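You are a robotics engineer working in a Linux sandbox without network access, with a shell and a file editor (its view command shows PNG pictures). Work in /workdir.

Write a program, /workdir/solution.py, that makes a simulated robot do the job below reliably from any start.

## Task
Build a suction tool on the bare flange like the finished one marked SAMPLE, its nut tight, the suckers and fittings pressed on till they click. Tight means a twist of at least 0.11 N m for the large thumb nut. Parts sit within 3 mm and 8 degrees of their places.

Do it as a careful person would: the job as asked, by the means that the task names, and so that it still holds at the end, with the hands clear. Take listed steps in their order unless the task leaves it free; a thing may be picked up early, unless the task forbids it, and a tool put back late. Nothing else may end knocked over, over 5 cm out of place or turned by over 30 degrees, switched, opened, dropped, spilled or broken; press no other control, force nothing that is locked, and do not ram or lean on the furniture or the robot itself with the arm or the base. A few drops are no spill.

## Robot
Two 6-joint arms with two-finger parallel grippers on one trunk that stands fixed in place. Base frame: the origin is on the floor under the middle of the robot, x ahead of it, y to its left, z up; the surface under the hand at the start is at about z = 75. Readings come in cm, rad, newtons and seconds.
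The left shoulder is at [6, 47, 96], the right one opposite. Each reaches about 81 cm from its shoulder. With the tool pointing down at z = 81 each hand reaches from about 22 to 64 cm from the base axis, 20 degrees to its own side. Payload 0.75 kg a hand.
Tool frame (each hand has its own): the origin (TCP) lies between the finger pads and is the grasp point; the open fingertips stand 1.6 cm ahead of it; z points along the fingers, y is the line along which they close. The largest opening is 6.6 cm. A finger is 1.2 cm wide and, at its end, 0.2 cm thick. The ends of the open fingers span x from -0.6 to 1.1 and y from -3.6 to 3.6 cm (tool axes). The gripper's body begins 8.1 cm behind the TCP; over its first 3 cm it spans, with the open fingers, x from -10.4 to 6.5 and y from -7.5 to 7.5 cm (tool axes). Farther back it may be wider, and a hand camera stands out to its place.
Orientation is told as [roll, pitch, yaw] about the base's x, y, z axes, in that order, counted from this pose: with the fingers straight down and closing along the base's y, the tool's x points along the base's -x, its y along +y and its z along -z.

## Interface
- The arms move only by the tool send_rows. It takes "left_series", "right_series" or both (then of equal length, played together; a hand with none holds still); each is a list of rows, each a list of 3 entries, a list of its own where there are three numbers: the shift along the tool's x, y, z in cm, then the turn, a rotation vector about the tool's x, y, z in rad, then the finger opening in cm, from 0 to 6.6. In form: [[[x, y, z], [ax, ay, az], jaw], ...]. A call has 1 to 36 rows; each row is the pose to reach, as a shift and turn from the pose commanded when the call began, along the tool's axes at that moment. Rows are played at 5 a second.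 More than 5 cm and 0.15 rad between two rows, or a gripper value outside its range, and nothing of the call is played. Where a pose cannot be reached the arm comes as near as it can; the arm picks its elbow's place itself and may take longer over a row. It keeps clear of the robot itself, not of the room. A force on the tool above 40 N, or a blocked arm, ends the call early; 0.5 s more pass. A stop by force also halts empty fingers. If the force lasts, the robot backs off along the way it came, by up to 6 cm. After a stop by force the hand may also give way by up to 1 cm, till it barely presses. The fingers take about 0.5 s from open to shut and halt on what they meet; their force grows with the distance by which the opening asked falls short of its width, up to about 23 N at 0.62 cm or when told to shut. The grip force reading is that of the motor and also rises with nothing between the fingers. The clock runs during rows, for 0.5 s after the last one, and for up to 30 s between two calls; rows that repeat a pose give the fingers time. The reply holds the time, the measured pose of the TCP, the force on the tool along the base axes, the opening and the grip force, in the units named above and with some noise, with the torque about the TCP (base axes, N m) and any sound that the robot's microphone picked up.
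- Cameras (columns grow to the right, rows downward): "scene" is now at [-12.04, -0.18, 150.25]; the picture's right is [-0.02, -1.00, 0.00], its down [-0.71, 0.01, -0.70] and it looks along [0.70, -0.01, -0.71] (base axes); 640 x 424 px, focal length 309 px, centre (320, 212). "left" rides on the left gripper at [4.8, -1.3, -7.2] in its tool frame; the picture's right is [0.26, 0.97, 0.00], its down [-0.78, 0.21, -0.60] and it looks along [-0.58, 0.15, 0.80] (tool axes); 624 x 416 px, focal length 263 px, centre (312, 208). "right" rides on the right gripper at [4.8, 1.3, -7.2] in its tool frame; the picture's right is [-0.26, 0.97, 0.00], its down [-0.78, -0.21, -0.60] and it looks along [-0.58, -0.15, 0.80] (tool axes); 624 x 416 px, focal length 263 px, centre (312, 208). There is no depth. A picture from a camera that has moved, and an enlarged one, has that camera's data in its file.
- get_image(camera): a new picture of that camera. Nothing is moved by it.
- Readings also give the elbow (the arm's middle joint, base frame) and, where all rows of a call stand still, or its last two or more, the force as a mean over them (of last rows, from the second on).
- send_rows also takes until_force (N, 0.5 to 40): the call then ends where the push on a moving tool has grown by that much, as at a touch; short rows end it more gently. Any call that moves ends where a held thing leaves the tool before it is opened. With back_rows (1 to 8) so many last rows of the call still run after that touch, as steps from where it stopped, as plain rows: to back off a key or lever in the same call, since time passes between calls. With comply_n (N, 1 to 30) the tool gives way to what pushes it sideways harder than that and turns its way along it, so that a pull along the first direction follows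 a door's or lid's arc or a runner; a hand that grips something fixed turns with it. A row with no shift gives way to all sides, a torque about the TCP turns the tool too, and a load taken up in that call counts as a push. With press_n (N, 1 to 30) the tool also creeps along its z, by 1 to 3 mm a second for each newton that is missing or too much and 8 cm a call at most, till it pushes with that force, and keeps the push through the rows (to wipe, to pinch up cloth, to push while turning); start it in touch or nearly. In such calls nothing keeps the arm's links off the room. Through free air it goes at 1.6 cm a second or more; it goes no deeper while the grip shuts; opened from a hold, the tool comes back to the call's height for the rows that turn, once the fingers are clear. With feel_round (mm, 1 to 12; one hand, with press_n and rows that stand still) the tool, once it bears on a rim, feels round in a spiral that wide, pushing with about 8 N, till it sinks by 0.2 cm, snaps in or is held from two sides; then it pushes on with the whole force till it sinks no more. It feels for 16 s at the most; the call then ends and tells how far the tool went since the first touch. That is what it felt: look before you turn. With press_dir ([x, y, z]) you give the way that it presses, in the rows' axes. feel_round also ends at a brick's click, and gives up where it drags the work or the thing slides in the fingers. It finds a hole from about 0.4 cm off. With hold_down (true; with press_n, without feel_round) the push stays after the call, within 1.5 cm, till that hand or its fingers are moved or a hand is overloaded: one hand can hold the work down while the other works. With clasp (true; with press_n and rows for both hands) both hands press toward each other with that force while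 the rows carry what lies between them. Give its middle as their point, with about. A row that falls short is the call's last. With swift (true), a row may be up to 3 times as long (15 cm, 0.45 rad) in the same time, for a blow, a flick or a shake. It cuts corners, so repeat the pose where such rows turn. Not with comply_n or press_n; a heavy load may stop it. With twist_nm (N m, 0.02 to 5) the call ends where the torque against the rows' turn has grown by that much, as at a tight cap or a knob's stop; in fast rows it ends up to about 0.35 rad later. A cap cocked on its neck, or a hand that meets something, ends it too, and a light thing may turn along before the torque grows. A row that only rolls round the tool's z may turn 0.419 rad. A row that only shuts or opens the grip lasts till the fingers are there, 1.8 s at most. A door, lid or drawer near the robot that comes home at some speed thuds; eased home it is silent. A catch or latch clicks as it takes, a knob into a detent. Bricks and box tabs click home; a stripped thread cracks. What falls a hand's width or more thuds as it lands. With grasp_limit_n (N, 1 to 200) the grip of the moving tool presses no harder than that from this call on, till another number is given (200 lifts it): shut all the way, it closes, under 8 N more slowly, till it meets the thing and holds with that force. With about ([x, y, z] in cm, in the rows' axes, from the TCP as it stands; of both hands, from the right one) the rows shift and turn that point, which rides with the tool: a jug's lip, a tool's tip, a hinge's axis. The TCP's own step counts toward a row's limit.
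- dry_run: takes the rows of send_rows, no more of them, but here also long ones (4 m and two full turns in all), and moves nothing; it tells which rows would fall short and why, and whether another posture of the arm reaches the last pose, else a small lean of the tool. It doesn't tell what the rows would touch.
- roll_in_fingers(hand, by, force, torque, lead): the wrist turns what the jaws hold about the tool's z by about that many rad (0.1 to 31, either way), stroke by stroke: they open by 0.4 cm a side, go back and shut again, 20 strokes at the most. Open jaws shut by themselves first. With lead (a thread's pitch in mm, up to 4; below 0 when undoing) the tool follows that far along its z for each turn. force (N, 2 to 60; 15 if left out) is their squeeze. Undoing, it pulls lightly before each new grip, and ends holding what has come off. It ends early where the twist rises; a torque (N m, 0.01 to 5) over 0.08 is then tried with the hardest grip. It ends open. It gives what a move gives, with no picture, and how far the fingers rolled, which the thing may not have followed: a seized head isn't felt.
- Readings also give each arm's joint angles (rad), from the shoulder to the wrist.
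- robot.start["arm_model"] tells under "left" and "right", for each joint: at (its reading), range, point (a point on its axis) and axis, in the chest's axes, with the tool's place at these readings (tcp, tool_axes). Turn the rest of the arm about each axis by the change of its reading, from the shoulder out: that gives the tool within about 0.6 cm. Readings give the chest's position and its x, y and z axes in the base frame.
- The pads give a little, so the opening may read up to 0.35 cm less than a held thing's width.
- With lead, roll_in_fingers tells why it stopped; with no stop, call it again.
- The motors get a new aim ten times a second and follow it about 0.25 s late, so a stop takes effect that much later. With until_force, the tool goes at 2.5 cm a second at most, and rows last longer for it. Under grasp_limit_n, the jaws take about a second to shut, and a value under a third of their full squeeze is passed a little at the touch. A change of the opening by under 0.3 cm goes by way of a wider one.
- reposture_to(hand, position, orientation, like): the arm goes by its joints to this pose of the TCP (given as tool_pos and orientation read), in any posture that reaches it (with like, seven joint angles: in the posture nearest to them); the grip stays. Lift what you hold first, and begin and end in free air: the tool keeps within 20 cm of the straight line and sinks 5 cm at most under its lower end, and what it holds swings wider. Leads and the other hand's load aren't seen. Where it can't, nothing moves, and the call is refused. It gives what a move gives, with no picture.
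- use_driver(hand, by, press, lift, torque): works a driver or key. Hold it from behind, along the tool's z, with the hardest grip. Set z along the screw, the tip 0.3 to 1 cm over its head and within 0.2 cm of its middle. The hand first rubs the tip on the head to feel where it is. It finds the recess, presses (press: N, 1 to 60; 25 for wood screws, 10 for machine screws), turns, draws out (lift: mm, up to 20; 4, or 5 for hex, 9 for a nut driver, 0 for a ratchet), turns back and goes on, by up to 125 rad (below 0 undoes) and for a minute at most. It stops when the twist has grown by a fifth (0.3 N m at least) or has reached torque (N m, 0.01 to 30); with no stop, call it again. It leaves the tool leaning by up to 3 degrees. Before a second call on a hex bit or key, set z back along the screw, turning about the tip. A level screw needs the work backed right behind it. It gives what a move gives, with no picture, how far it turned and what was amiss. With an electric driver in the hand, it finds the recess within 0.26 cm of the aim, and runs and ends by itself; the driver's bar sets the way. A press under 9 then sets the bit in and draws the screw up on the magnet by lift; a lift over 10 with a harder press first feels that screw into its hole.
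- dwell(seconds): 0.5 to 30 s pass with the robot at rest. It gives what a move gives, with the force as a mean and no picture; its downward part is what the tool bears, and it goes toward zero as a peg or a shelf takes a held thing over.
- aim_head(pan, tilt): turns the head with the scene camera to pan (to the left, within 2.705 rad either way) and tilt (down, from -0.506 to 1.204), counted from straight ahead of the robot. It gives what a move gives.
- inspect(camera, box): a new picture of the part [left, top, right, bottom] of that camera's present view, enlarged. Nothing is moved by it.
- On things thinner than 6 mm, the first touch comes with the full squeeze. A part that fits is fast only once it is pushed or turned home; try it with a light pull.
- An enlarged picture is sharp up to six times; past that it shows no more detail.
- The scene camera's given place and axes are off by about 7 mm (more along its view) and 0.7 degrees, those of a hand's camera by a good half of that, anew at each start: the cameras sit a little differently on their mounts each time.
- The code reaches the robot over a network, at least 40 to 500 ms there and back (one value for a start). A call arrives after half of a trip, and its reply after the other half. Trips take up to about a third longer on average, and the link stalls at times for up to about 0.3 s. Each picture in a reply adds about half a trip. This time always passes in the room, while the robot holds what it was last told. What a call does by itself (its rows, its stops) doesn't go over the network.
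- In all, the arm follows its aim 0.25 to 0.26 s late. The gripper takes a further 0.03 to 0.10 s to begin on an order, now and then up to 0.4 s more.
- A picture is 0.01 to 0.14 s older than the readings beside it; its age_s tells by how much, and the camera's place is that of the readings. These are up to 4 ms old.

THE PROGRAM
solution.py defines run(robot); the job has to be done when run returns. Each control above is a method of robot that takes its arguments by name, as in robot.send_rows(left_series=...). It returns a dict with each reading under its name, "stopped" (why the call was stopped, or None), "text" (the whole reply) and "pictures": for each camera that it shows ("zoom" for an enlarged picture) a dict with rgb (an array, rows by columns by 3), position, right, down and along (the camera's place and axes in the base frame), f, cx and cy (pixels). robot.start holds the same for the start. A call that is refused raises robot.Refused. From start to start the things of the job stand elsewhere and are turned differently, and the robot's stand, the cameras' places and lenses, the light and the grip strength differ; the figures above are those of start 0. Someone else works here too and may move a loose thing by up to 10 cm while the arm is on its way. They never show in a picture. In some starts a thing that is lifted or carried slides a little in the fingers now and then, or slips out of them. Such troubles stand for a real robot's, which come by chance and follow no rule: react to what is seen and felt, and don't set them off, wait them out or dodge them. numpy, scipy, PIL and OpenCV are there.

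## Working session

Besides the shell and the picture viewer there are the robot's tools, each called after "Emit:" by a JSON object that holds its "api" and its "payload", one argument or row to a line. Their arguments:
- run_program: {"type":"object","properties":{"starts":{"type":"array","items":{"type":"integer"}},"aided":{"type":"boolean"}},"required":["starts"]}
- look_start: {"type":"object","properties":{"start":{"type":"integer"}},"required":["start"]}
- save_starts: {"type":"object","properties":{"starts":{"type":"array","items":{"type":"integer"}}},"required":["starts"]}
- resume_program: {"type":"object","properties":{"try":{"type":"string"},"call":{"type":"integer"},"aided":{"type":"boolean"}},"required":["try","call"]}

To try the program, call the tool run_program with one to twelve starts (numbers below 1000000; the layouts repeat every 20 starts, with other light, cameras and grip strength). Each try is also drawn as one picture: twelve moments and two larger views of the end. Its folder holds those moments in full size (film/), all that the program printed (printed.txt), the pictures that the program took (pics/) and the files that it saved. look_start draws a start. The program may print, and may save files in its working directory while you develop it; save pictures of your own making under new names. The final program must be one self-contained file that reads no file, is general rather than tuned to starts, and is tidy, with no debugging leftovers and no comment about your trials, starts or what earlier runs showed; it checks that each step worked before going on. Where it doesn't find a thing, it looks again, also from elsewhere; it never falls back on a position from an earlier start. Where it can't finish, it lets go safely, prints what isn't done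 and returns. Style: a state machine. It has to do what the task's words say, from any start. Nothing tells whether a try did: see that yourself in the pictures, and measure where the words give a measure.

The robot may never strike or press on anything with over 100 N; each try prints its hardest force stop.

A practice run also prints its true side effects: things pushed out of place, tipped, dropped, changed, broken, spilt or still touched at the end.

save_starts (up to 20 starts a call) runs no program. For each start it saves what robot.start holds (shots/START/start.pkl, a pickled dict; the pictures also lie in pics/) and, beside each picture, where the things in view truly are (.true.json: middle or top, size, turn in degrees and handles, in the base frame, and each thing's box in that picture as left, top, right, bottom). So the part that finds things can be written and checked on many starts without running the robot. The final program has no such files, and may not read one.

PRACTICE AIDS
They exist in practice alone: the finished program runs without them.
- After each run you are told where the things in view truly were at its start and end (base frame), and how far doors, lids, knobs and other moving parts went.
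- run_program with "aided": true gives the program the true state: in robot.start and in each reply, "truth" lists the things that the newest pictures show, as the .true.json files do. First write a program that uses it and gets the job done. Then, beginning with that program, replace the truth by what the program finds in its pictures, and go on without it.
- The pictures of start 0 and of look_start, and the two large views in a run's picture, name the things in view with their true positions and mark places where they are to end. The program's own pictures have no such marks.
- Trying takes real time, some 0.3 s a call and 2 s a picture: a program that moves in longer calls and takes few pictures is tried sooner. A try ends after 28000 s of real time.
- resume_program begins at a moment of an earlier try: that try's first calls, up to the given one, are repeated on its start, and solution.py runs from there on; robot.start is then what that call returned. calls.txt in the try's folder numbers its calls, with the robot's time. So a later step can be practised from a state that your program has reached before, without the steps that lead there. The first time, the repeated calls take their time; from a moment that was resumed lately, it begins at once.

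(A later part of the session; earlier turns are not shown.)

```bash
cd /workdir && cat src/e_hand.py scen.py dev.py
```

```text
# ---------------------------------------------------------------- the arms

OPEN = 6.6
PICK_SPARE, RELEASE_SPARE = 1.8, 1.1  # how much wider than a part the fingers open


class Setback(Exception):
    """Something did not go as planned."""


def zoom_box(whole, points, margin):
    """The part of a camera's whole view, in its proportions, that holds these points."""
    pixels = whole.project(points)
    scale = whole.focal / norm(points - whole.eye).mean()
    low, high = (pixels.min(0) - margin * scale).clip(0, whole.size), (pixels.max(0) + margin * scale).clip(0, whole.size)
    half = whole.size / 2 * np.clip(((high - low) / whole.size).max(), max(1 / 6, scale / 45), 0.98)
    middle = np.clip((low + high) / 2, half, whole.size - half)
    return np.rint(np.r_[middle - half, middle + half]).astype(int).tolist()


class Hand:
    """One arm: its true pose from the readings, and moves that allow for its soft joints."""

    FRICTION = np.array([3.7, 13, 0, 7.5, 0.8, 1.6, 4.9]) / 1000         # how far a moving joint trails
    GIVE = 1 / np.array([43, 200, np.inf, 227, 35, 37, 10]) / 100        # rad per N cm
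    WRIST = 20.0                                                         # from the wrist's centre to the TCP
    SETTLE = 0.1                                                         # how far it sinks on after a move down
    ROLL = 2.8                                                           # how far the tool rolls either way
    LENGTH, REACH = 60.6, 59.2                                           # shoulder to wrist: straight, and as used

    def __init__(self, robot, side):
        start = robot.start
        self.robot, self.side = robot, side
        self.model = start["arm_model"][side]
        self.tool = rigid(pose(self.model["tcp"], np.array(self.model["tool_axes"]).T))
        self.chest = pose(start["chest position"], np.array(start["chest axes"]).T)
        self.calibrated = False
        self.zero = np.zeros(7)    # what the joints' readings lack
        self.origin = np.zeros(3)  # the shift from the arm's own frame to that of the head camera
        self.sense = np.zeros(7)   # the way that each joint moved last
        self.bias = np.zeros(7)    # how far each joint trails beyond what is known
        self.load = 0.0
        self.jaw = OPEN
        self.clicked = False       # whether the part in hand has clicked home, and not popped out since
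        self.read(start)
        self.given_mount = inv(self.reading) @ Picture.given_frame(start["pictures"][side])
        self.mount = self.given_mount
        self.restart_command()

    # kinematics

    def forward(self, joints):
        """The tool pose and the Jacobian at these joint angles."""
        frame, axes, points = self.chest, [], []
        for axis, point, turn in zip(unit(np.array(self.model["axis"])), self.model["point"],
                                     joints - self.model["at"]):
            axes.append(frame[:3, :3] @ axis)
            points.append(apply(frame, point))
            turned = rot(axis * turn)
            frame = frame @ pose(point - turned @ point, turned)
        frame = frame @ self.tool
        return frame, np.hstack([np.cross(axes, frame[:3, 3] - points), axes]).T

    def solve(self, goal, near=None):
        """The joint angles for a tool pose, with the wrist bent the usual way."""
        joints = np.array(self.joints if near is None else near)
        joints[6] += spin(inv(self.forward(joints)[0]) @ goal)
        weights = np.array([1, 1, 1, 20, 20, 20])
        for _ in range(40):
            frame, jacobian = self.forward(joints)
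            miss = weights * np.r_[goal[:3, 3] - frame[:3, 3], rotvec(goal[:3, :3] @ frame[:3, :3].T)]
            if norm(miss) < 1e-3:
                break
            jacobian = weights[:, None] * jacobian
            change = np.linalg.solve(jacobian.T @ jacobian + 0.3 * np.eye(7), jacobian.T @ miss)
            joints += change * min(1, 0.4 / abs(change).max())
            joints[3] = max(joints[3], 0.25)
        if joints[5] < 0:
            joints[4:] = joints[4] + np.pi, -joints[5], joints[6] + np.pi
        return np.r_[joints[:4], wrap(joints[4:])]

    def correction(self, joints, zero):
        """Takes a pose as it is read to the true one, given the joints' zero errors."""
        return self.forward(joints + zero)[0] @ inv(self.forward(joints)[0])

    def shift_origin(self, by):
        self.origin = self.origin + by
        self.chest, self.reading, self.command = (shifted(f, by) for f in (self.chest, self.reading, self.command))

    @property
    def frame(self):
        return self.correction(self.joints, self.zero) @ self.reading

    @property
    def shoulder(self):
        return apply(self.chest, self.model["point"][1])

    @property
    def home(self):
        """Where the hand waits, out of the other's way and of the head camera's view."""
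        return pose([30, 42 * np.sign(self.shoulder[1]), 104], tool_axes(0))

    @property
    def rolled(self):
        return self.joints[6] * np.sign(self.tool[:3, 2] @ self.model["axis"][6])

    def toward(self, point):
        return bearing(point - self.shoulder)

    def strain(self, tools):
        """How awkward these tool poses are for the arm; infinite where it cannot take them."""
        fingers, closing = tools[..., :3, 2], tools[..., :3, 1]
        out = tools[..., :3, 3] - self.WRIST * fingers - self.shoulder
        stretch, out = norm(out), unit(out)
        bend = np.arccos(np.clip(stretch / self.LENGTH, 0, 1))
        forearm = out * np.cos(bend)[..., None] - unit(UP - out * out[..., 2:]) * np.sin(bend)[..., None]
        hinge = unit(np.cross(forearm, fingers))
        swing, flex, roll, lean = (np.arccos((one * other).sum(-1).clip(-1, 1)) for one, other in (
            (unit(np.cross(UP, out)), hinge), (forearm, fingers), (hinge, closing), (-UP, fingers)))
        possible = ((stretch < self.REACH - 0.4) & (np.arcsin(out[..., 2]) + bend > 0.22) & (swing < 1.3)
                    & (flex > 0.35) & (flex < 2.05) & (roll < self.ROLL) & (lean < 0.9)
                    & (abs(out[..., 1]) < 3.4 * out[..., 0]))
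        return np.where(possible, 1.5 * ramp(stretch, 55, 59) ** 2 + (lean / 0.45) ** 2 + (roll / 4) ** 2, np.inf)

    def within_reach(self, goal):
        """The goal, leaning about the fingertips as far as the arm's length asks."""
        tip = apply(goal, FINGERTIP)
        for lean in np.arange(0, 0.9, 0.01):
            leaning = tool_at(tip, rot(-lean * level(self.toward(tip) + np.pi / 2)) @ goal[:3, :3])
            if norm(apply(leaning, -self.WRIST * UP) - self.shoulder) < self.REACH:
                return leaning
        raise Setback("a pose lies out of reach")

    # readings and pictures

    def read(self, reply):
        turn = Rotation.from_euler("xyz", reply[f"{self.side}_orientation"]).as_matrix()
        self.reading = pose(reply[f"{self.side}_tool_pos"] + self.origin, turn @ tool_axes(0))
        self.joints = np.array(reply[f"{self.side}_joint angles"], float)
        self.opening = reply[f"{self.side}_gripper_width"]
        self.push = reply[f"{self.side}_force"][2]
        self.twist = reply[f"{self.side}_wrist_torque"][2]
        heard = str(reply.get("heard"))
        if "snap" in heard or "pop" in heard:
            self.clicked = heard.rfind("snap") > heard.rfind("pop")

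    def look(self, points=None, margin=0.5):
        """A picture from the hand's camera, enlarged about the given points."""
        if points is None:
            reply = self.robot.get_image(camera=self.side)
        else:
            whole = Picture(self.robot.start["pictures"][self.side], self.frame @ self.mount)
            reply = self.robot.inspect(camera=self.side, box=zoom_box(whole, points, margin))
        shot = reply["pictures"][self.side if points is None else "zoom"]
        self.reading = shifted(Picture.given_frame(shot), self.origin) @ inv(self.given_mount)
        frame = self.frame
        return Picture(shot, frame @ self.mount, [(finger_shape(round(self.opening, 2)), frame)])

    # moves

    def lead(self, joints, push=0.0):
        """How far the command has to lie ahead of these joints to bear the arm's weight and to push down."""
        lever = -self.forward(joints)[1][2]
        upper, fore = lever[1] - lever[3], lever[3] - lever[5]
        sag = np.r_[0, 0.71 * upper + 0.17 * fore, 0, 0.32 * fore, 0.37 * lever[4:]] / 1000
        return self.bias - sag + self.FRICTION * self.sense + self.GIVE * lever * (push - self.load)

    def restart_command(self):
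        """Takes the commanded pose from the readings, after the robot has changed it by itself."""
        joints = self.solve(self.reading)
        self.sense, self.bias = np.zeros(7), np.zeros(7)
        self.command = self.forward(joints + self.lead(joints, self.push + self.load))[0]

    def play(self, commands, jaws=None, **options):
        """Sends commanded poses as rows. True if they were all played in full."""
        jaws = [self.jaw] * len(commands) if jaws is None else jaws
        for first in range(0, len(commands), 36):
            rows = []
            for command, jaw in zip(commands[first:first + 36], jaws[first:]):
                change = inv(self.command) @ command
                rows.append([change[:3, 3].tolist(), rotvec(change[:3, :3]).tolist(), float(np.clip(jaw, 0, OPEN))])
            reply = self.robot.send_rows(**{f"{self.side}_series": rows}, **options)
            self.command, self.jaw = command, jaw
            self.read(reply)
            if reply["stopped"] or "out of reach" in reply["text"]:
                self.restart_command()
                if reply["stopped"]:
                    raise Setback(reply["stopped"])
                return False
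        return True

    def follow(self, goals, push=None, rest=1, **options):
        """Leads the tool through true poses: in free air, or in touch and bearing down with this push."""
        joints, commands = self.solve(self.reading), [self.command]
        for goal in goals:
            before, joints = joints, self.solve(goal, joints) - self.zero
            self.sense = np.clip(self.sense + (joints - before) / 0.004, -1, 1)
            commands += between(commands[-1], self.forward(joints + self.lead(joints, push or 0))[0], 4.9, 0.148)
        if self.play(commands[1:] + commands[-1:] * rest, **options) and push is None:
            self.note_bias()

    def note_bias(self):
        joints = self.solve(self.reading)
        self.bias = self.bias + 0.3 * wrap(self.solve(self.command) - joints - self.lead(joints))

    def path(self, start, goal, stride):
        """Poses on the straight way to the goal, with the wrist turning the way that it can."""
        first, last = self.solve(start), self.solve(goal)
        turns = [self.forward(first + share * (last - first))[0][:3, :3] for share in np.linspace(0, 1, 7)]
        turn = 6 * max(norm(rotvec(one.T @ other)) for one, other in zip(turns, turns[1:]))
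        here, there = apply(start, FINGERTIP), apply(goal, FINGERTIP)
        count = int(max(norm(there - here) / stride, turn / 0.135)) + 1
        return [self.within_reach(tool_at(here + share * (there - here),
                                          self.forward(first + share * (last - first))[0][:3, :3]))
                for share in np.arange(1, count + 1) / count]

    def move(self, *corners, stride=3.0, **options):
        goals = [self.frame]
        for corner in corners:
            goals += goals[-1:] + self.path(goals[-1], self.within_reach(corner), stride)
        self.follow(goals[2:], **options)

    def untwist(self):
        """Brings the arm back to its usual posture, high above the bench, if its wrist has turned over."""
        if abs(self.joints[4]) > 2.2 or self.joints[5] < 0:
            self.rise(BENCH + 28 - self.frame[2, 3], stride=2)
            home = shifted(self.home, -self.origin)
            self.read(self.robot.reposture_to(hand=self.side, position=home[:3, 3].tolist(), orientation=[0, 0, 0],
                                              like=self.solve(self.home, self.model["at"]).tolist()))
            self.restart_command()

    def rise(self, by, stride=1.0, **options):
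        self.move(shifted(self.frame, by * UP), stride=stride, **options)

    def relax(self, push=0.0):
        """Takes the strain out of the arm where it stands, but for this push."""
        joints = self.solve(self.reading)
        self.sense = np.zeros(7)
        self.play(between(self.command, self.forward(joints + self.lead(joints, push))[0], 0.8, 0.1))

    def swung(self, point, by, turn=0.0):
        """The command that shifts a point riding with the tool sideways by the wrist, which has little friction."""
        joints = self.solve(self.command)
        frame, jacobian = self.forward(self.joints + self.zero)
        sweep = jacobian[:3, 4:] + np.cross(jacobian[3:, 4:].T, point - frame[:3, 3]).T
        change = np.linalg.solve(np.vstack([sweep[:2], jacobian[5, 4:]]), [by[0], by[1], turn])
        joints[4:] += change / max(1, abs(change).max() / 0.07)
        return self.forward(joints)[0]

    def line_up(self, point, goal, tolerance, touching=False):
        """Nudges the tool till, seen from above, it stands to this point as it would at the goal."""
        for _ in range(3):
            off = self.frame @ inv(goal)
            here, turn = apply(off, point), -spin(off)
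            if norm((point - here)[:2]) < tolerance and abs(turn) < 0.02:
                return
            if self.play([self.swung(here, 0.75 * (point - here), turn)] * 2) and not touching:
                self.note_bias()

    def wiggle(self, point, target, radius, turn):
        """Leads a point round a small circle twice while drawing it toward the target, and rocks the tool by turn."""
        pull = (2.5 * (target - point)).clip(-0.4, 0.4)
        self.play([self.swung(point, pull + radius * level(angle), turn * np.sin(1.5 * angle))
                   for angle in np.arange(16) * np.pi / 4] + [self.command])

    def roll_to(self, angle):
        """Rolls the tool about its z to this angle from the middle of the wrist's range, easing off at the end."""
        by = angle - self.rolled
        turns = np.linspace(0, by, int(abs(by) / 0.41) + 2)[1:]
        turns = np.r_[turns[:-1], by - np.array([0.3, 0.06, 0]) * turns[0]]
        self.play([self.command @ pose(axes=rot(turn * UP)) for turn in turns])

    def mean_twist(self):
        twists = []
        for _ in range(3):
            self.play([self.command])
            twists.append(self.twist)
        return np.mean(twists)

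    def wrist_friction(self):
        """The twist that is read when the empty hand rolls on."""
        twists = []
        for angle in 0.1 * np.arange(4) - self.ROLL:
            self.roll_to(angle)
            twists.append(self.mean_twist())
        return np.mean(twists[1:])

    def set_jaw(self, *openings):
        self.play([self.command] * len(openings), openings)
< truncated lines 290-292 >
...    return max(kind.width - 0.9, 0.3) < self.opening < kind.width + 0.4

    def grip(self, kind):
        self.set_jaw(*(kind.width + np.array([0.8, 0.4, 0.0, -0.4])), 0, 0)
        if not self.holds(kind):
            raise Setback(f"the fingers have missed the {kind.name}")
        self.load = kind.weight

    def let_go(self, opening):
        self.load = 0.0
        self.relax()
        self.set_jaw(*np.linspace(self.opening, opening, 3), opening)


def calibrate_camera(hand):
    """Finds where the camera sits on the hand, from the fingers in its picture."""
    picture, fingers, edges = hand.look(), finger_shape(hand.opening), Shape()
    picture.blockers, edges.points, edges.tangents = [], fingers.points, fingers.tangents
    found = fit([picture], edges, hand.frame, [0.4] * 3 + [0.003] * 3, hand.frame)
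    return found.share, inv(found.frame) @ picture.frame


def calibrate_joints(hand, sightings, flange):
    """The joints' zero errors, the camera's remaining offset and the flange's pose that explain the sightings."""
    def unpack(values):
        return np.insert(values[:6], 2, 0), motion(values[6:12]), on_bench(values[12:14], values[14])

    def misses(values):
        zero, offset, frame = unpack(values)
        out = [values[:12] / ([0.017, 0.012, 0.012, 0.04, 0.04, 0.05] + [0.04] * 3 + [0.003] * 3)]
        for joints, reading, seen in sightings:
            miss = inv(frame) @ hand.correction(joints, zero) @ reading @ offset @ hand.mount @ seen
            out += [miss[:3, 3] / 0.05, rotvec(miss[:3, :3]) / 0.003]
        return np.concatenate(out)

    best = least_squares(misses, np.r_[np.zeros(12), flange[:2, 3], bearing(flange[:3, 0])])
    if abs(best.fun).max() > 6:
        raise Setback("the views of the flange disagree")
    return unpack(best.x)


"""dev only: drops the parts on purpose, then runs the job"""
from dev import *
def go(robot,n):
    rng=np.random.default_rng(n); j=Job(robot); j.survey()
    if j.bench.missing: j.search()
    j.calibrate(); j.calibrate()
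    for t in sorted(j.bench.loose,key=lambda t:t.position[1]):
        try:
            p=Planner(j.bench,j.hands,t); spots=list(j.bench.free_spots(t,j.bench.flange.frame,3))
            j.transfer=min([p.to_frame(f) for f in spots if f[0,3]>29]+[p.to_frame(t.frame)],key=lambda x:x.cost)
            if j.transfer.cost>5: continue
            j.pick(); h=j.hand; j.travel(h,j.goal(rng.uniform(3,7)))
            f=h.frame; tip=apply(f,FINGERTIP); axis=level(h.toward(tip)) if t.kind.round else j.held_frame[:3,0]
            gs=[tool_at(tip,rot(axis*a)@f[:3,:3]) for a in rng.uniform(.2,.5)*rng.permutation([1,-1])]
            g=min(gs,key=lambda g:float(h.strain(g))>1e3)
            if h.strain(g)<1e3: h.move(g)
            h.set_jaw(t.kind.width+1.5,t.kind.width+1.5,6); j.holding=False; h.look(); h.set_jaw(6); log('DROP',N[0],tr(t.kind.name,tip))
            t.frame=j.transfer.end
        except Setback as e: log('DROPFAIL',e); j.recover()
    j.run()

def topple(robot,n):
    rng=np.random.default_rng(n); j=Job(robot); seen=set(); plan=Job.plan
    def myplan(j):
        st=plan(j); b=j.bench
        if st is not State.PICK or not j.transfer.step or len(b.done) in seen: return st
        seen.add(len(b.done)); t=j.transfer.thing; k=t.kind; keep=j.transfer
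        if k is SUCKER and rng.random()<.4 or k is NUT and rng.random()<.5: return st
        p=Planner(b,j.hands,t); rel=b.relief(t)
        for _ in range(300):
            at=t.position+rng.uniform(3,10)*level(rng.uniform(0,6.3))
            f=k.resting(at,rng.uniform(0,6.3),(ON_SIDE if k is NUT else k.rests[0]) if k.round else (0,0,0)); pts=apply(f,np.vstack(k.shape.points))
            if rel.overlap(pts)[4]<0 and b.clutter.overlap(pts)[4]<0 and pts[:,0].min()>28:
                j.transfer=p.to_frame(f); h=j.transfer.hand
                if j.transfer.cost<12 and (k.round or abs(f[:3,0]@level(h.toward(at)))<.2 and norm((at-h.shoulder)[:2])>50): break
        else:
            j.transfer=keep; return st
        log('PRINT',N[0],'TOPPLE',k.name); j.pick(); h=j.hand
        if k.round:
            j.transfer=j.plan_for_held(); j.put_down()
            if ON_HEAD in k.rests and rng.random()<(.7 if k is NUT else .3):
                j.transfer=Planner(b,j.hands,t).to_frame(k.resting(at,0,ON_HEAD))
                if j.transfer.cost<25: j.pick(); j.transfer=j.plan_for_held(); j.put_down()
        else:
            j.travel(h,j.goal(9)); f=h.frame; tip=apply(f,FINGERTIP); ax=j.held_frame[:3,0]; ax=ax*np.sign(ax@level(h.toward(tip)-np.pi/2))
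            j.travel(h,tool_at(tip-3*UP,rot(ax*1.4)@f[:3,:3])); h.set_jaw(4,5,6.6,6.6); j.holding=False
            h.move(shifted(h.frame,-3*h.frame[:3,2]+UP)); h.rise(6)
        j.setbacks=1; return State.SURVEY
    Job.plan=myplan; j.run()

def truth_of(kind,near):
    return min([t for t in TRUTH if NAMES[kind.name] in t['name']],key=lambda t:norm(np.array(t['centre'])-near),default=None)
def fallen(robot,n):
    """topples the cross arms again and again"""
    rng=np.random.default_rng(n); j=Job(robot); plan=Job.plan; left=[5]; core.PATIENCE=250
    def myplan(j):
        st=plan(j); b=j.bench
        if st is not State.PICK: return st
        if not left[0]: return State.FINISH
        left[0]-=1; ts=b.parts([BLACK_ARM,WHITE_ARM][left[0]%2])
        if not ts: log('PRINT',N[0],'LOST ARM'); return State.FINISH
        t=ts[0]; k=t.kind; p=Planner(b,j.hands,t); rel=b.relief(t); best=None
        for _ in range(400):
            at=np.array([rng.uniform(32,48),rng.uniform(-28,28),75]); h=j.hands[int(at[1]<0)]
            f=k.resting(at,h.toward(at)+rng.uniform(-.4,.4)); pts=apply(f,grid(7,3.5,1))
            if rel.overlap(pts)[0]<0 and b.clutter.overlap(pts)[0]<0:
                x=Planner(b,[h],t).to_frame(f)
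                if x.cost<12: best=x; break
        if best is None: log('PRINT',N[0],'no room'); return State.PLAN
        j.transfer=best; j.pick(); j.travel(h,j.goal(14)); f=h.frame; tip=apply(f,FINGERTIP); ax=j.held_frame[:3,0]
        ax=ax*np.sign(ax@level(h.toward(tip)))*rng.choice([1,-1]); g=tool_at(tip,rot(ax*rng.uniform(1.2,1.5))@f[:3,:3])
        h.move(g); j.travel(h,shifted(g,-7.5*UP)); h.set_jaw(4,6.6,6.6); j.holding=False; h.load=0
        h.move(shifted(h.frame,-3*h.frame[:3,2]+UP)); h.rise(8); h.move(tool_at(apply(h.frame,FINGERTIP),f[:3,:3])); h.look(); h.set_jaw(6.6)
        log('PRINT',N[0],'DROP',tr(k.name))
        j.setbacks=1; return State.SURVEY
    Job.plan=myplan; j.run()
def over(robot,n):
    """drops parts over the flange"""
    rng=np.random.default_rng(n); j=Job(robot); seat=Job.seat; seen=set()
    def myseat(j):
        b=j.bench; k=j.transfer.thing.kind
        if len(b.done) in seen: return seat(j)
        seen.add(len(b.done))
        if rng.random()<.5: return seat(j)
        h=j.hand; d=(b.flange.position-j.transfer.end[:3,3])*[1,1,0]+rng.uniform(2.5,6)*level(rng.uniform(0,6.3))
        j.travel(h,shifted(j.goal(3),d)); h.set_jaw(6.6,6.6,6.6); h.look(); h.set_jaw(6.6)
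        t=truth_of(k,j.held_frame[:3,3]*[1,1,0]+[0,0,72])
        log('PRINT',N[0],'DROP',k.name,t and (t['foot_top_z'][0],t['tilt'],round(b.gap_to_plate(np.array(t['centre'])-truth_of(FLANGE,0)['centre']+b.flange.position),1)))
        raise Setback('dropped')
    Job.seat=myseat; j.run()
"""dev harness: logging, checkpoints and resume around core.py"""
import sys,os,time,pickle,traceback,io,json,builtins,shutil
import numpy as np,cv2
cv2.setNumThreads(1)
import core
from core import *
from rec import Rec
import rec
np.set_printoptions(precision=2,suppress=True,linewidth=200)
LOG=open('dev.txt','w'); N=[0]; LAST={}; TRUTH=[]; T0=time.time(); PICS=[0]
MUTE=[0]; RNG=np.random.default_rng()
def log(*a): print(*[round(float(x),2) if isinstance(x,(float,np.floating)) else x for x in a],file=LOG,flush=True)
NAMES={'flange':'flange','hose fitting':'hose','silencer':'silencer','red collar':'collar','black cross arm':'black cross','white cross arm':'white cross','thumb nut':'nut','sucker':'sucker'}
def tr(name,near=None):
    ts=[t for t in TRUTH if NAMES[name] in t['name']]
    if not ts: return ''
    t=min(ts,key=lambda t:0 if near is None else norm(np.array(t['centre'])-near))
    return 'TRUE %s %s z%.1f tilt%s yaw%s'%(name[:3],t['centre'][:2],t['foot_top_z'][0],t['tilt'],t['yaw'])
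class R(Rec):
    def __getattr__(s,name):
        g=Rec.__getattr__(s,name)
        def f(**kw):
            N[0]+=1
            if time.time()-T0>5000: raise RuntimeError('dev time limit')
            r=g(**kw)
            if 'clock' in r: LAST.update(r)
            if 'snap' in str(r.get('heard')) and RNG.random()<MUTE[0]: r=dict(r,heard=None); log('PRINT',N[0],'MUTED')
            if r.get('truth'): TRUTH[:]=r['truth']
            if r.get('pictures'): PICS[0]+=1
            x={k:v for k,v in r.items() if not k.startswith(('left_','right_','chest','head','text','truth','pictures','clock','taken','stops so','stopped in')) and 'allow a turn' not in k and v}
            if x and name=='send_rows': log('      !!',N[0],str(x)[:300])
            return r
        return f
SHARED={f'{n}':v for n,v in vars(core).items() if isinstance(v,Kind)}
SHARED.update({f'step{i}':s for i,s in enumerate(STEPS)}); SHARED.update({n+'shape':v.shape for n,v in list(SHARED.items()) if isinstance(v,Kind)})
class P(pickle.Pickler):
    def persistent_id(s,o):
        if isinstance(o,Rec): return 'robot'
        if isinstance(o,Relief): return ('relief',cv2.imencode('.png',np.uint8(o.layers[...,0].clip(0)*5))[1].tobytes())
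        if isinstance(o,(Kind,Step,Shape)): return next((n for n,v in SHARED.items() if v is o),None)
def load_job(path,robot=None):
    class U(pickle.Unpickler):
        def persistent_load(s,i):
            if i=='robot': return robot
            if i[0]=='relief': return Relief(heights=np.float32(cv2.imdecode(np.frombuffer(i[1],np.uint8),0))/5)
            return SHARED[i]
    return U(open(path,'rb')).load()
def hook(cls,name,before=None,after=None):
    if not hasattr(cls,name): return
    f=getattr(cls,name)
    def g(*a,**k):
        if before: before(*a,**k)
        r=f(*a,**k)
        if after: after(r,*a,**k)
        return r
    setattr(cls,name,g)
SH=[]
def shares():
    s=' '.join('%.2f/%d'%x for x in SH[-4:]); SH.clear(); return s
hook(core,'fit',after=lambda r,*a,**k:SH.append((r.share,r.seen)))
def enter_state(name):
    def f(j):
        os.makedirs('ck',exist_ok=True); P(open(f'ck/{N[0]}_{name}.pkl','wb')).dump(j)
        t=j.transfer; x=''
        if name in('pick','seat','put_down','tip_back'):
            tool=(t.start if name=='pick' else t.end)@t.grasp
            x='%s %s cost %.1f lean %.0f head %.0f %s -> %s %s'%(t.hand.side,t.thing.kind.name,t.cost,np.degrees(np.arccos(-tool[2,2].clip(-1,1))),np.degrees(wrap(bearing(-tool[:3,0])-t.hand.toward(tool[:3,3]))),t.start[:3,3],t.end[:3,3],t.step.name if t.step else '')
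        if name!='plan': log('==',name.upper(),'call',N[0],'t',LAST.get('clock'),'real',int(time.time()-T0),x)
    return f
for s in State:
    if s is not State.END: hook(Job,s.name.lower(),before=enter_state(s.name.lower()))
def deg(f): return np.degrees(np.r_[f[:2,2],bearing(f[:3,0])])
hook(Bench,'take_stock',after=lambda r,b,s:(SH.clear(),log('  stock',b.sample is not None,[(t.kind.name[:5],t.position[:2].round(1).tolist())+((int(np.degrees(tilt(t.frame))),) if tilt(t.frame)>.1 else ()) for t in [b.flange]+b.loose if t])))
hook(core,'calibrate_joints',after=lambda r,*a:log('  cal',shares(),np.degrees(r[0]),r[2][:2,3]))
hook(Hand,'shift_origin',before=lambda h,by:log('  origin',by,tr('flange')))
for cls in (Job,getattr(core,'Worker',None)):
  if cls is None or (cls is Job and hasattr(core,'Worker')): continue
  hook(cls,'sight',after=lambda r,j,t,s,*a,**k:log('  sight',N[0],t.kind.name[:6],shares(),t.position,deg(t.frame),tr(t.kind.name,t.position)) if not j.holding else None)
  def held(r,j):
    g=inv(j.transfer.grasp); k=j.transfer.thing.kind
    j._h='held %s %s %s w%.2f'%(shares(),apply(g,k.grip*UP),np.degrees(g[:2,2]).round(1),j.hand.opening)
  hook(cls,'sight_held',after=held)
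  def err(j):
    d=inv(j.transfer.end)@j.held_frame
    return d[:3,3],deg(d).round(1)
  hook(cls,'sight_seat',after=lambda r,j,*a,**k:log("  seat",N[0],j._h,'| fl',shares(),'err',*err(j),'Fz',j.hand.push,tr(j.transfer.thing.kind.name,j.held_frame[:3,3]),tr('flange')))
  hook(cls,'release',before=lambda j:log('  release',N[0],*err(j),'Fz',j.hand.push))
  hook(cls,'nut_height',after=lambda r,j,*a:log('  nut',N[0],shares(),r,tr('thumb nut'),tr('flange')))
  hook(cls,'find_on_flange',after=lambda r,j,s,*a:log('  onflange',s.kind.name,shares(),(inv(j.bench.flange.frame@s.seat)@r.frame)[:3,3],deg(inv(j.bench.flange.frame@s.seat)@r.frame)))
hook(Job,'holds_fast',after=lambda r,j:log('PRINT',N[0],'pull test',r))
hook(Job,'grip_higher',before=lambda j:log('    anew',N[0]))
hook(Job,'pick',after=lambda r,j:log('  ',j._h,'Fz',j.hand.push))
hook(Hand,'wiggle',before=lambda h,p,g,r,t:log('    wiggle',N[0],r,p-g,'Fz',h.push))
hook(Hand,"line_up",after=lambda r,h,p,g,*a:log('    lined',N[0],apply(h.frame@inv(g),p)-p))
TW=[]
hook(Hand,'roll_to',after=lambda r,h,by:TW.append('%.1f:%.2f'%(h.rolled,h.twist)) if h.jaw==0 else None)
hook(Hand,'mean_twist',after=lambda r,h:TW.append('[%.2f]'%r))
hook(Job,'nip_nut',after=lambda r,j,*a:(log('    nip',N[0],r,'Fz',j.hand.push,'w',j.hand.opening,*TW),TW.clear()))
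hook(Job,'run_nut_down',after=lambda r,j,*a:(log('    stroke',N[0],r,'Fz',j.hand.push,'w',j.hand.opening,*TW),TW.clear()))
hook(Job,'examine',after=lambda r,j:log('PRINT',N[0],'examined',r.name,j.transfer.thing.middle[:2],'t%.0f'%np.degrees(tilt(j.transfer.thing.frame)),np.sort(np.array(SH)[-len(SH)//2*2:,0].reshape(-1,2).mean(1))[::-1][:3] if len(SH)%2==0 else '',SH.clear() or tr(j.transfer.thing.kind.name,j.transfer.thing.middle)))
def pr(*a): log('PRINT',N[0],*a,shares())
core.PATIENCE=80
core.print=pr
def run(robot):
    shutil.copy('/workdir/core.py','core_used.txt')
    now=robot.start; robot=R(robot)
    try:
        if now.get('clock',1)>0:
            import resume
            return resume.go(robot,now)
        n=int(os.getcwd().split('start')[-1])
        if n>=930000:
            import scen; scen.over(robot,n)
        elif n>=920000:
            import scen; scen.fallen(robot,n)
        elif n>=910000:
            import scen; MUTE[0]=.3; scen.topple(robot,n)
        elif n>=900000:
            import scen; scen.go(robot,n)
        else: core.run(robot)
    except Exception:
        log(traceback.format_exc()); print('CRASH',traceback.format_exc()[-300:])
    log('END call',N[0],'t',LAST.get('clock'),'real',int(time.time()-T0),'pics',PICS[0],'cpu',int(time.process_time()),'MB',__import__('resource').getrusage(0).ru_maxrss//1000)
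def resumed(robot,now,folder,ck):
    robot.start=rec.load('/workdir/runs/'+folder)[0][2]; N[0]=int(ck.split('_')[0])
    return load_job(f'/workdir/runs/{folder}/ck/{ck}.pkl',robot)
```

```bash
cd /workdir && cat src/c_vision.py src/d_survey.py; cat ed.py sm.py lg.sh build.sh stub.py
```

```text
# ---------------------------------------------------------------- measuring in pictures

class Picture:
    """A picture with its camera's pose, and the (shape, pose) pairs that block its view."""

    DIRECTIONS = 8

    def __init__(self, shot, frame=None, blockers=()):
        self.rgb = np.ascontiguousarray(shot["rgb"], np.uint8)
        self.size = np.array(self.rgb.shape[1::-1])
        self.focal = shot["f"]
        self.centre = np.array([shot["cx"], shot["cy"]]) - 0.5
        self.frame = self.given_frame(shot) if frame is None else frame
        self.blockers = list(blockers)

    @staticmethod
    def given_frame(shot):
        return rigid(pose(shot["position"], np.array([shot["right"], shot["down"], shot["along"]]).T))

    @property
    def eye(self):
        return self.frame[:3, 3]

    @property
    def lens(self):
        return np.array([[self.focal, 0, self.centre[0]], [0, self.focal, self.centre[1]], [0, 0, 1]])

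    def project(self, points):
        local = (np.asarray(points) - self.eye) @ self.frame[:3, :3]
        return self.centre + self.focal * local[..., :2] / np.maximum(local[..., 2:], 0.01)

    def at_height(self, pixels, z):
        """Where the rays through these pixels meet the level z."""
        flat = (np.asarray(pixels, float) - self.centre) / self.focal
        rays = np.concatenate([flat, np.ones_like(flat[..., :1])], -1) @ self.frame[:3, :3].T
        return self.eye + rays * (z - self.eye[2]) / np.minimum(rays[..., 2:], -1e-3)

    def shows(self, pixels, border=3):
        return ((pixels > border) & (pixels < self.size - 1 - border)).all(-1)

    def blocked(self, points):
        hidden = np.zeros(len(points), bool)
        for shape, frame in self.blockers:
            back = inv(frame)
            hidden |= shape.hides(apply(back, self.eye), apply(back, points), 0.08)
        return hidden

    @cached_property
    def tones(self):
        """Brightness and two colour differences, on a scale that evens out the light."""
        root = np.sqrt(cv2.GaussianBlur(self.rgb.astype(np.float32), (0, 0), 0.9) + 8)
        return cv2.transform(root, np.float32([[0.4, 0.4, 0.4], [1, -1, 0], [0.5, 0.5, -1]]))

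    @cached_property
    def gradient(self):
        """The direction and the strength of the change of colour at each pixel."""
        smooth = cv2.GaussianBlur(self.tones, (0, 0), 0.8)
        dx, dy = cv2.Sobel(smooth, -1, 1, 0) / 8, cv2.Sobel(smooth, -1, 0, 1) / 8
        xx, xy, yy = (np.einsum("ijk,ijk->ij", one, other) for one, other in ((dx, dx), (dx, dy), (dy, dy)))
        return 0.5 * np.arctan2(2 * xy, xx - yy), np.sqrt(xx + yy)

    @cached_property
    def edge_distances(self):
        """For each direction, every pixel's distance from the nearest edge that faces that way."""
        angle, strength = self.gradient
        strength = strength * (100 / max(0.045, 2.2 * np.median(strength)))
        edges = cv2.Canny(np.int16(strength * np.cos(angle)), np.int16(strength * np.sin(angle)),
                          100, 200, L2gradient=True) > 0
        maps = np.full((self.DIRECTIONS, self.size[1] + 2, self.size[0] + 2), 999, np.float32)
        for index in range(self.DIRECTIONS):
            facing = np.cos(2 * (angle - index * np.pi / self.DIRECTIONS)) > 0.75
            maps[index, 1:-1, 1:-1] = cv2.distanceTransform(np.uint8(~(edges & facing)), cv2.DIST_L2, 3).clip(max=999)
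        return maps

    def edge_distance(self, pixels, normals):
        direction = np.rint(np.arctan2(normals[..., 1], normals[..., 0]) * self.DIRECTIONS / np.pi)
        at = np.clip(np.rint(pixels) + 1, 0, self.size + 1).astype(int)
        return self.edge_distances[direction.astype(int) % self.DIRECTIONS, at[..., 1], at[..., 0]]

    def trace(self, points, tangents):
        """The pixels of edge points and the edges' normals there."""
        pixels = self.project(points)
        along = unit(self.project(points + 0.01 * tangents) - pixels)
        return pixels, along[..., ::-1] * [1, -1]

    def visible_edges(self, shape, frame):
        """The edge points and tangents in view, in the shape's own frame."""
        eye = apply(inv(frame), self.eye)
        points, tangents = shape.edges(eye)
        placed = apply(frame, points)
        seen = self.shows(self.project(placed)) & ~shape.hides(eye, points) & ~self.blocked(placed)
        return points[seen], tangents[seen]

    def edge_offsets(self, pixels, normals, reach):
        """How far along each normal the likeliest edge lies, and how much it can be trusted."""
        offsets = np.arange(-reach - 1.5, reach + 1.6, 0.5)
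        across = pixels[:, None] + offsets[:, None] * normals[:, None]
        along = (normals[:, ::-1] * [1, -1])[:, None]
        profile = sum(cv2.remap(self.tones, np.float32(across + side * along), None, cv2.INTER_LINEAR,
                                borderMode=cv2.BORDER_REPLICATE) for side in range(-2, 3)) / 5
        slope = norm(profile[:, 2:] - profile[:, :-2])
        before, here, after, offsets = slope[:, :-2], slope[:, 1:-1], slope[:, 2:], offsets[2:-2]
        trust = np.where((here >= before) & (here > after), np.clip((here - 0.06) / 0.25, 0, 1), 0)
        best = np.arange(len(pixels)), (trust * np.exp(-(offsets / reach) ** 2 * 1.4)).argmax(1)
        fine = (before - after)[best] / (4 * (before - 2 * here + after)[best] - 1e-9)
        return offsets[best[1]] + fine.clip(-0.5, 0.5), trust[best]


@dataclass
class Fit:
    frame: np.ndarray
    matched: float  # how many of the shape's edge points lie on edges of the pictures
    seen: int       # how many are in view

    @property
    def share(self):
        return self.matched / max(self.seen, 30)


def moved(frame, pivot, six):
    return pivot @ motion(six) @ inv(pivot) @ frame


def rough_fits(picture, shape, frame, pivot, spread, count):
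    """A few distinct offsets from the frame at which the shape's edges lie near the picture's."""
    points, tangents = picture.visible_edges(shape, frame)
    if len(points) < 12:
        return []
    chance = np.random.default_rng(0)
    chosen = chance.permutation(len(points))[:110]
    local = inv(pivot) @ frame
    points, tangents = apply(local, points[chosen]), tangents[chosen] @ local[:3, :3].T

    def traced(offsets):
        turns = (pivot[:3, :3] @ Rotation.from_rotvec(offsets[:, 3:]).as_matrix()).transpose(0, 2, 1)
        return picture.trace(points @ turns + apply(pivot, offsets[:, :3])[:, None], tangents @ turns)

    pixels = traced(np.vstack([np.zeros(6), np.diag(spread) * 0.01]))[0]
    rates = (pixels[1:] - pixels[0]).reshape(6, -1) / 0.01
    metric = rates @ rates.T / len(points)
    blur = max(2.5, 0.3 * np.sqrt(np.linalg.eigvalsh(metric)[-1]))
    trials = np.vstack([np.zeros(6), chance.normal(size=(1200, 6)) * 1.2])
    while True:
        nearness = 1 / (1 + (picture.edge_distance(*traced(trials * spread)) / blur) ** 2)
        ranked = trials[np.argsort(0.003 * (trials ** 2).sum(1) - nearness.mean(1))]
        leaders = []
        while len(ranked) and len(leaders) < 10:
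            leaders.append(ranked[0])
            apart = ranked - ranked[0]
            ranked = ranked[((apart @ metric) * apart).sum(1) > (1.2 * blur) ** 2]
        if blur <= 2.5:
            return [leader * spread for leader in leaders[:count]]
        scatter = np.linalg.cholesky(np.linalg.inv(metric / (0.7 * blur) ** 2 + 2 * np.eye(6)))
        parents = np.array(leaders)[(chance.random(500) ** 2 * len(leaders)).astype(int)]
        trials = np.vstack([leaders, parents + chance.normal(size=(500, 6)) @ scatter.T])
        blur *= 0.65


def fine_fit(pictures, shape, frame, pivot, spread, six):
    """Draws the shape onto the nearest edges, starting at the offset six."""
    for index, reach in enumerate((7, 5, 4, 3, 2, 2)):
        current = moved(frame, pivot, six)
        if index % 3 == 0:
            samples = [(picture, *picture.visible_edges(shape, current)) for picture in pictures]
            samples = [sample for sample in samples if len(sample[1])]
            if not samples:
                return Fit(current, 0, 0)
        nudged = [moved(frame, pivot, six + 1e-4 * axis) for axis in np.eye(6)]
        rows = []
        for picture, points, tangents in samples:
            pixels, normals = picture.trace(apply(current, points), tangents @ current[:3, :3].T)
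            rates = [((picture.project(apply(other, points)) - pixels) * normals).sum(1) / 1e-4 for other in nudged]
            rows.append(np.column_stack([*rates, *picture.edge_offsets(pixels, normals, reach)]))
        rows = np.vstack(rows)
        rates, offsets, trust = rows[:, :6], rows[:, 6], rows[:, 7]
        prior, change = 3 / np.square(spread), np.zeros(6)
        for width in reach * np.array([0.9, 0.7, 0.55, 0.45]):
            weighted = rates.T * (trust / (1 + ((offsets - rates @ change) / width) ** 2) ** 2)
            change = np.linalg.solve(weighted @ rates + np.diag(prior), weighted @ offsets - prior * six)
        six = six + change
    current = moved(frame, pivot, six)
    near = np.concatenate([
        picture.edge_distance(*picture.trace(apply(current, points), tangents @ current[:3, :3].T)) < 2.5
        for picture, points, tangents in samples])
    matched = (near / (1 + ((offsets - rates @ change) / 1.5) ** 2)).sum()
    return Fit(current, matched - 0.3 * np.square(six / spread).sum(), len(near))


def fit(pictures, shape, frame, spread, pivot=None, starts=3):
    """Finds the shape near a frame that is known to within spread (shifts, turns) about pivot."""
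    spread, frame = np.array(spread, float), rigid(frame)
    pivot = pose(frame[:3, 3]) if pivot is None else rigid(pivot)
    offsets = [np.zeros(6)] + (rough_fits(pictures[0], shape, frame, pivot, spread, starts) if starts else [])
    return max((fine_fit(pictures, shape, frame, pivot, spread, six) for six in offsets), key=lambda f: f.share)


# ---------------------------------------------------------------- finding things on the bench

NEAR, FAR, SIDE = 12.0, 76.0, 52.0  # the part of the bench that is searched and mapped
CELL = 0.2


def disc(radius):
    return cv2.getStructuringElement(cv2.MORPH_ELLIPSE, (2 * round(radius) + 1,) * 2)


def top_view(pictures, cell):
    """Pictures taken from one place, joined as if the camera looked straight down at the bench."""
    eye, size = pictures[0].eye, (round(2 * SIDE / cell), round((FAR - NEAR) / cell))
    total = np.zeros((size[1], size[0], 4), np.float32)
    view = Picture({"rgb": total[..., :3], "f": (eye[2] - BENCH) / cell, "cx": (SIDE - eye[1]) / cell,
                    "cy": (FAR - eye[0]) / cell}, pose(eye, [[0, -1, 0], [-1, 0, 0], [0, 0, -1]]),
                   pictures[0].blockers + [(ROBOT_DECK, pose())])
    for picture in pictures:
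        weight = np.outer(np.hanning(picture.size[1]), np.hanning(picture.size[0]))[..., None]
        back = picture.lens @ picture.frame[:3, :3].T @ view.frame[:3, :3] @ np.linalg.inv(view.lens)
        total += cv2.warpPerspective(np.float32(np.dstack([picture.rgb * weight, weight])), back, size,
                                     flags=cv2.INTER_LINEAR | cv2.WARP_INVERSE_MAP)
    view.rgb = np.uint8(total[..., :3] / np.maximum(total[..., 3:], 1e-9) + 0.4)
    return view


class Survey:
    """One look over the bench. Colours suggest where a thing may be, its edges decide."""

    def __init__(self, pictures):
        self.view, self.map = top_view(pictures, 0.08), top_view(pictures, CELL)
        self.known = cv2.dilate(np.uint8(self.map.rgb.max(2) == 0), disc(2))
        for shape, frame in self.view.blockers:
            self.known |= self.silhouette(shape, frame, 0.3)
        small = cv2.resize(self.view.rgb, tuple(self.map.size), interpolation=cv2.INTER_AREA)
        tones = cv2.transform(np.log(cv2.GaussianBlur(np.float32(small), (0, 0), 0.5) + 6),
                              np.float32([[1 / 3, 1 / 3, 1 / 3], [1, -1, 0], [0, 1, -1]]))
        wood = np.median(tones[tones[..., 0] > np.percentile(tones[..., 0], 98) - 0.5], 0)
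        for _ in range(2):
            like = np.float32((abs(tones - wood) < [0.7, 0.07, 0.1]).all(2))[..., None]
            near = cv2.blur(cv2.blur(np.dstack([(tones - wood) * like, like]), (41, 41)), (41, 41))
            wood = wood + near[..., :3] / (near[..., 3:] + 0.02)
        light, red, yellow = np.moveaxis(tones - wood, 2, 0)
        warm = red + yellow
        self.wooden = ((warm > -0.12) | (small[..., 0] > 250)) & (warm < 0.7) & (light > -1.6)
        self.bare, self.dim = self.wooden & (warm < 0.22) & (light > -1.1), light < -0.3
        self.colours = {
            "blue": ramp(warm, -0.5, -0.9),
            "red": ramp(red, 0.4, 0.8) * ramp(yellow, 0.5, 0.3),
            "orange": ramp(red, 0.28, 0.4) * ramp(yellow, 0.1, 0.25) * ramp(red, 1.2, 1.0),
            "brass": ramp(yellow, 0.2, 0.42) * ramp(red, 0.45, 0.35),
            "yellow": ramp(yellow, 0.55, 0.8),
            "grey": ramp(warm, -0.07, -0.16) * ramp(warm, -0.7, -0.5) * ramp(light, -1.5, -1.1),
            "black": ramp(light, -0.9, -1.4),
            "any": np.float32(~self.bare),
        }

    def silhouette(self, shape, frame, margin=0.0):
        mask = np.zeros_like(self.known)
        for corners in shape.solids:
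            pixels = np.rint(self.map.project(apply(frame, corners)).clip(-9999, 9999))
            cv2.fillConvexPoly(mask, cv2.convexHull(np.int32(pixels)), 1)
        return cv2.dilate(mask, disc(margin / CELL))

    def note(self, shape, frame):
        """Takes a known thing out of the further search."""
        self.known |= self.silhouette(shape, frame, 0.4)
        self.view.blockers.append((shape, frame))

    def patches(self, colour, face, count, least, skip=()):
        """The places and yaws where a face of this colour and size stands out from its surroundings."""
        shade = self.colours[colour] * (1 - self.known)
        reach = int((np.hypot(*face[:2]) + 1.5) / CELL)
        x, y = np.mgrid[reach:-reach - 1:-1, reach:-reach - 1:-1] * CELL
        yaws = [0.0] if face[0] == face[1] else np.arange(24) * np.pi / 24
        scores = []
        for yaw in yaws:
            out = np.maximum(abs(x * np.cos(yaw) + y * np.sin(yaw)) - face[0],
                             abs(y * np.cos(yaw) - x * np.sin(yaw)) - face[1])
            inside, ring = out < 0.01, (out > 0.5) & (out < 1.2)
            apart = ramp(cv2.filter2D(np.float32(self.bare), -1, np.float32(ring / ring.sum())), 0.15, 0.7)
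            scores.append(apart * cv2.filter2D(shade, -1, np.float32(inside / inside.sum() - ring / ring.sum())))
        best = np.max(scores, 0)
        for place in skip:
            cv2.circle(best, np.int32(self.map.project(place)), int(1.5 / CELL), 0, -1)
        for _ in range(count):
            _, score, _, pixel = cv2.minMaxLoc(best)
            if score < least:
                return
            yield self.map.at_height(pixel, BENCH + face[2]), yaws[np.argmax([s[pixel[::-1]] for s in scores])]
            cv2.circle(best, pixel, int(1.6 * face[0] / CELL), 0, -1)

    def match(self, shape, frames, shift, turn):
        spread = [shift, shift, 0.02, 0.002, 0.002, turn]
        return max((fit([self.view], shape, frame, spread, starts=2) for frame in frames), key=lambda f: f.share)

    def find_sample(self):
        for label, yaw in self.patches("yellow", (5.5, 1.2, SAMPLE_LABEL[2]), 2, 0.25):
            frame = on_bench(label, yaw - np.pi) @ pose(SAMPLE_LABEL * [-1, -1, 0])
            found = self.match(SAMPLE, [frame], 0.6, 0.08)
            if found.share > 0.3 and found.matched > 150:
                self.note(SAMPLE, found.frame)
                return found.frame
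        return None

    def find_flange(self, kind, shape, last):
        """The flange, which with the parts on it has this shape, and may have stayed at its last pose."""
        def guesses():
            if last is not None:
                yield [levelled(last)]
            for ways in (4, 20):
                for place, yaw in self.patches("grey" if ways == 4 else "any", kind.face, 4, 0.15):
                    yield [on_bench(place, yaw + way * 2 * np.pi / ways) for way in range(ways)]

        for frames in guesses():
            found = self.match(shape, frames, 0.8, 0.12)
            found = self.match(shape, [found.frame, found.frame @ pose(axes=rot(np.pi * UP))], 0.1, 0.02)
            if found.share > 0.4:
                self.note(shape, found.frame)
                return Thing(kind, shape, found.frame)
        return None

    def find_parts(self, kind, wanted, skip):
        """Up to so many loose parts of a kind, standing or lying, away from the places to skip."""
        finds = []
        for colour, height in zip(kind.colours.split(), (kind.face[2], kind.middle[2])):
            for place, yaw in self.patches(colour, kind.face, wanted + 3, 0.2, skip):
                if sum(score > 0.55 for score, _ in finds) < wanted:
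                    score, thing = self.part_at(kind, place, yaw, height)
                    others = [other.middle for _, other in finds] + skip
                    if score > 0.4 and all(norm(thing.middle - other) > 1.2 for other in others):
                        finds.append((score, thing))
        things = [thing for _, thing in sorted(finds, key=lambda find: -find[0])[:wanted]]
        for thing in things:
            self.note(kind.shape, thing.frame)
        return things

    def part_at(self, kind, place, yaw, height):
        """How likely, and in which pose, a part shows the point at this height of its axis at this place."""
        options = []
        for frames, turn in kind.ways_to_rest(place, yaw):
            marks = [apply(frame, height * UP) for frame in frames]
            frames = [shifted(frame, self.map.at_height(self.map.project(place), mark[2]) - mark)
                      for frame, mark in zip(frames, marks)]
            found = self.match(kind.shape, frames, 0.3, turn)
            fallen = tilt(found.frame) > 0.5
            options.append((self.likeness(kind, found) - 0.05 * fallen, Thing(kind, kind.shape, found.frame, fallen)))
            if options[-1][0] > 0.65:
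                break
        return max(options, key=lambda option: option[0])

    def likeness(self, kind, found):
        """The share of matching edges, less where the colour is missing or no bare bench lies around."""
        inside = self.silhouette(kind.shape, found.frame)
        ring = cv2.dilate(inside, disc(6)) > (cv2.dilate(inside, disc(2)) | self.known)
        if not inside.any() or not ring.any():
            return 0.0
        shade = (sum(self.colours[colour] for colour in kind.colours.split()) * (1 - self.known))[inside > 0].mean()
        return found.share * ramp(self.bare[ring].mean(), 0.1, 0.35) * ramp(shade, 0.02, 0.1)

    def clutter(self):
        """How high unknown things may stand on each cell of the map; cells off the bench count as taken."""
        def filled(mask, gap):
            closed = cv2.morphologyEx(np.uint8(mask) & (1 - self.known), cv2.MORPH_CLOSE, disc(gap))
            return cv2.morphologyEx(closed & (1 - self.known), cv2.MORPH_OPEN, disc(3))

        outlines = cv2.findContours(filled(self.bare, 0), cv2.RETR_EXTERNAL, cv2.CHAIN_APPROX_SIMPLE)[0]
        bench = cv2.fillConvexPoly(0 * self.known, cv2.convexHull(max(outlines, key=cv2.contourArea)), 1)
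        sharp = cv2.resize(cv2.dilate(self.view.gradient[1], disc(1)), tuple(self.map.size)) > 0.13
        tops, sides = filled(~self.wooden, 1) & bench, filled(~self.bare | self.dim | sharp, 9) & bench
        cells = self.map.at_height(np.stack(np.meshgrid(*map(np.arange, self.map.size)), -1), BENCH)
        column, heights = sides.copy(), 1.2 * np.float32(filled(~self.bare, 3) & bench)
        heights[(heights == 0) & (cv2.erode(bench, disc(1.6 / CELL)) == 0)] = 0.2
        for height in range(2, 14):
            pixels = np.float32(self.map.project(cells + height * UP))
            column &= cv2.remap(sides, pixels, None, cv2.INTER_NEAREST)
            heights[column & cv2.remap(tops, pixels, None, cv2.INTER_NEAREST) > 0] = height
        heights[cells[..., 0] < ROBOT_DECK.corners[:, 0].max()] = 11
        return heights


def sub(name,*pairs):
    import glob
    p=glob.glob(f'/workdir/src/{name}_*.py')[0]; s=open(p).read()
    for a,b in zip(pairs[::2],pairs[1::2]):
        if isinstance(a,tuple):
            i=s.index(a[0]); j=s.index(a[1],i+len(a[0])); s=s[:i]+b+s[j:]
        else:
            assert a in s,a; s=s.replace(a,b)
    open(p,'w').write(s)
import sys,glob,re
for d in sorted(sum([glob.glob(f'/workdir/runs/{a}*') for a in sys.argv[1:]],[])):
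    out=[]; w=0; L=open(d+'/dev.txt').read().split('\n'); ns=0; tw=""; oor=0
    for l in L:
        m=re.match(r'== (SEAT|PUT_DOWN|TIP_BACK) call (\d+).* (left|right) (\w+).* cost (\S+) lean (\d+)',l)
        if m: out.append(' %s:%s%s%s(%.0f/%s)'%(m[2],m[3][0].upper(),m[4][:3],dict(S='',P='>',T='^')[m[1][0]],abs(float(m[5])),m[6]))
        if 'wiggle' in l: out.append('w')
        if ' anew ' in l: out.append('G')
        if 'stroke' in l: ns+=1
        if ' nip ' in l: tw+=' '+l.split()[2]
        if l.startswith('PRINT') and 'is built' not in l: out.append('\n   '+l[6:110]+'\n   ')
        if '!!' in l and 'out of reach' in l:
            oor+=1
            if oor<3: out.append(' [OOR %s]'%l.split()[1])
        elif '!!' in l and "{'heard': 'snap'}" not in l: out.append('\n   '+l.strip()[:120]+'\n   ')
        if l.startswith('Traceback'): out.append(' CRASH')
        if l.startswith('END'): out.append((' nut %d/%s '%(ns,tw) if ns else ' ')+' '.join(l.split()[:7])+(' OOR %d'%oor if oor else ''))
    print(d.split('/')[-1],''.join(out).replace('\n   \n','\n'))
#!/bin/bash
# lg.sh run from to : dev log between two calls
awk -v a=$2 -v b=$3 '{if($1=="==")n=$4; else if($2+0>0&&$2==int($2))n=$2; if(n>=a&&n<=b)print}' /workdir/runs/$1/dev.txt | grep -v "lined\|stock" | sed 's/TRUE//g;s/  */ /g' | cut -c1-${4:-200}
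#!/bin/bash
cd /workdir; cat src/*.py > core.py
import sys,os; os.environ['OMP_NUM_THREADS']='1'; os.environ['OPENBLAS_NUM_THREADS']='1'; sys.path.insert(0,'/workdir')
from dev import run
```

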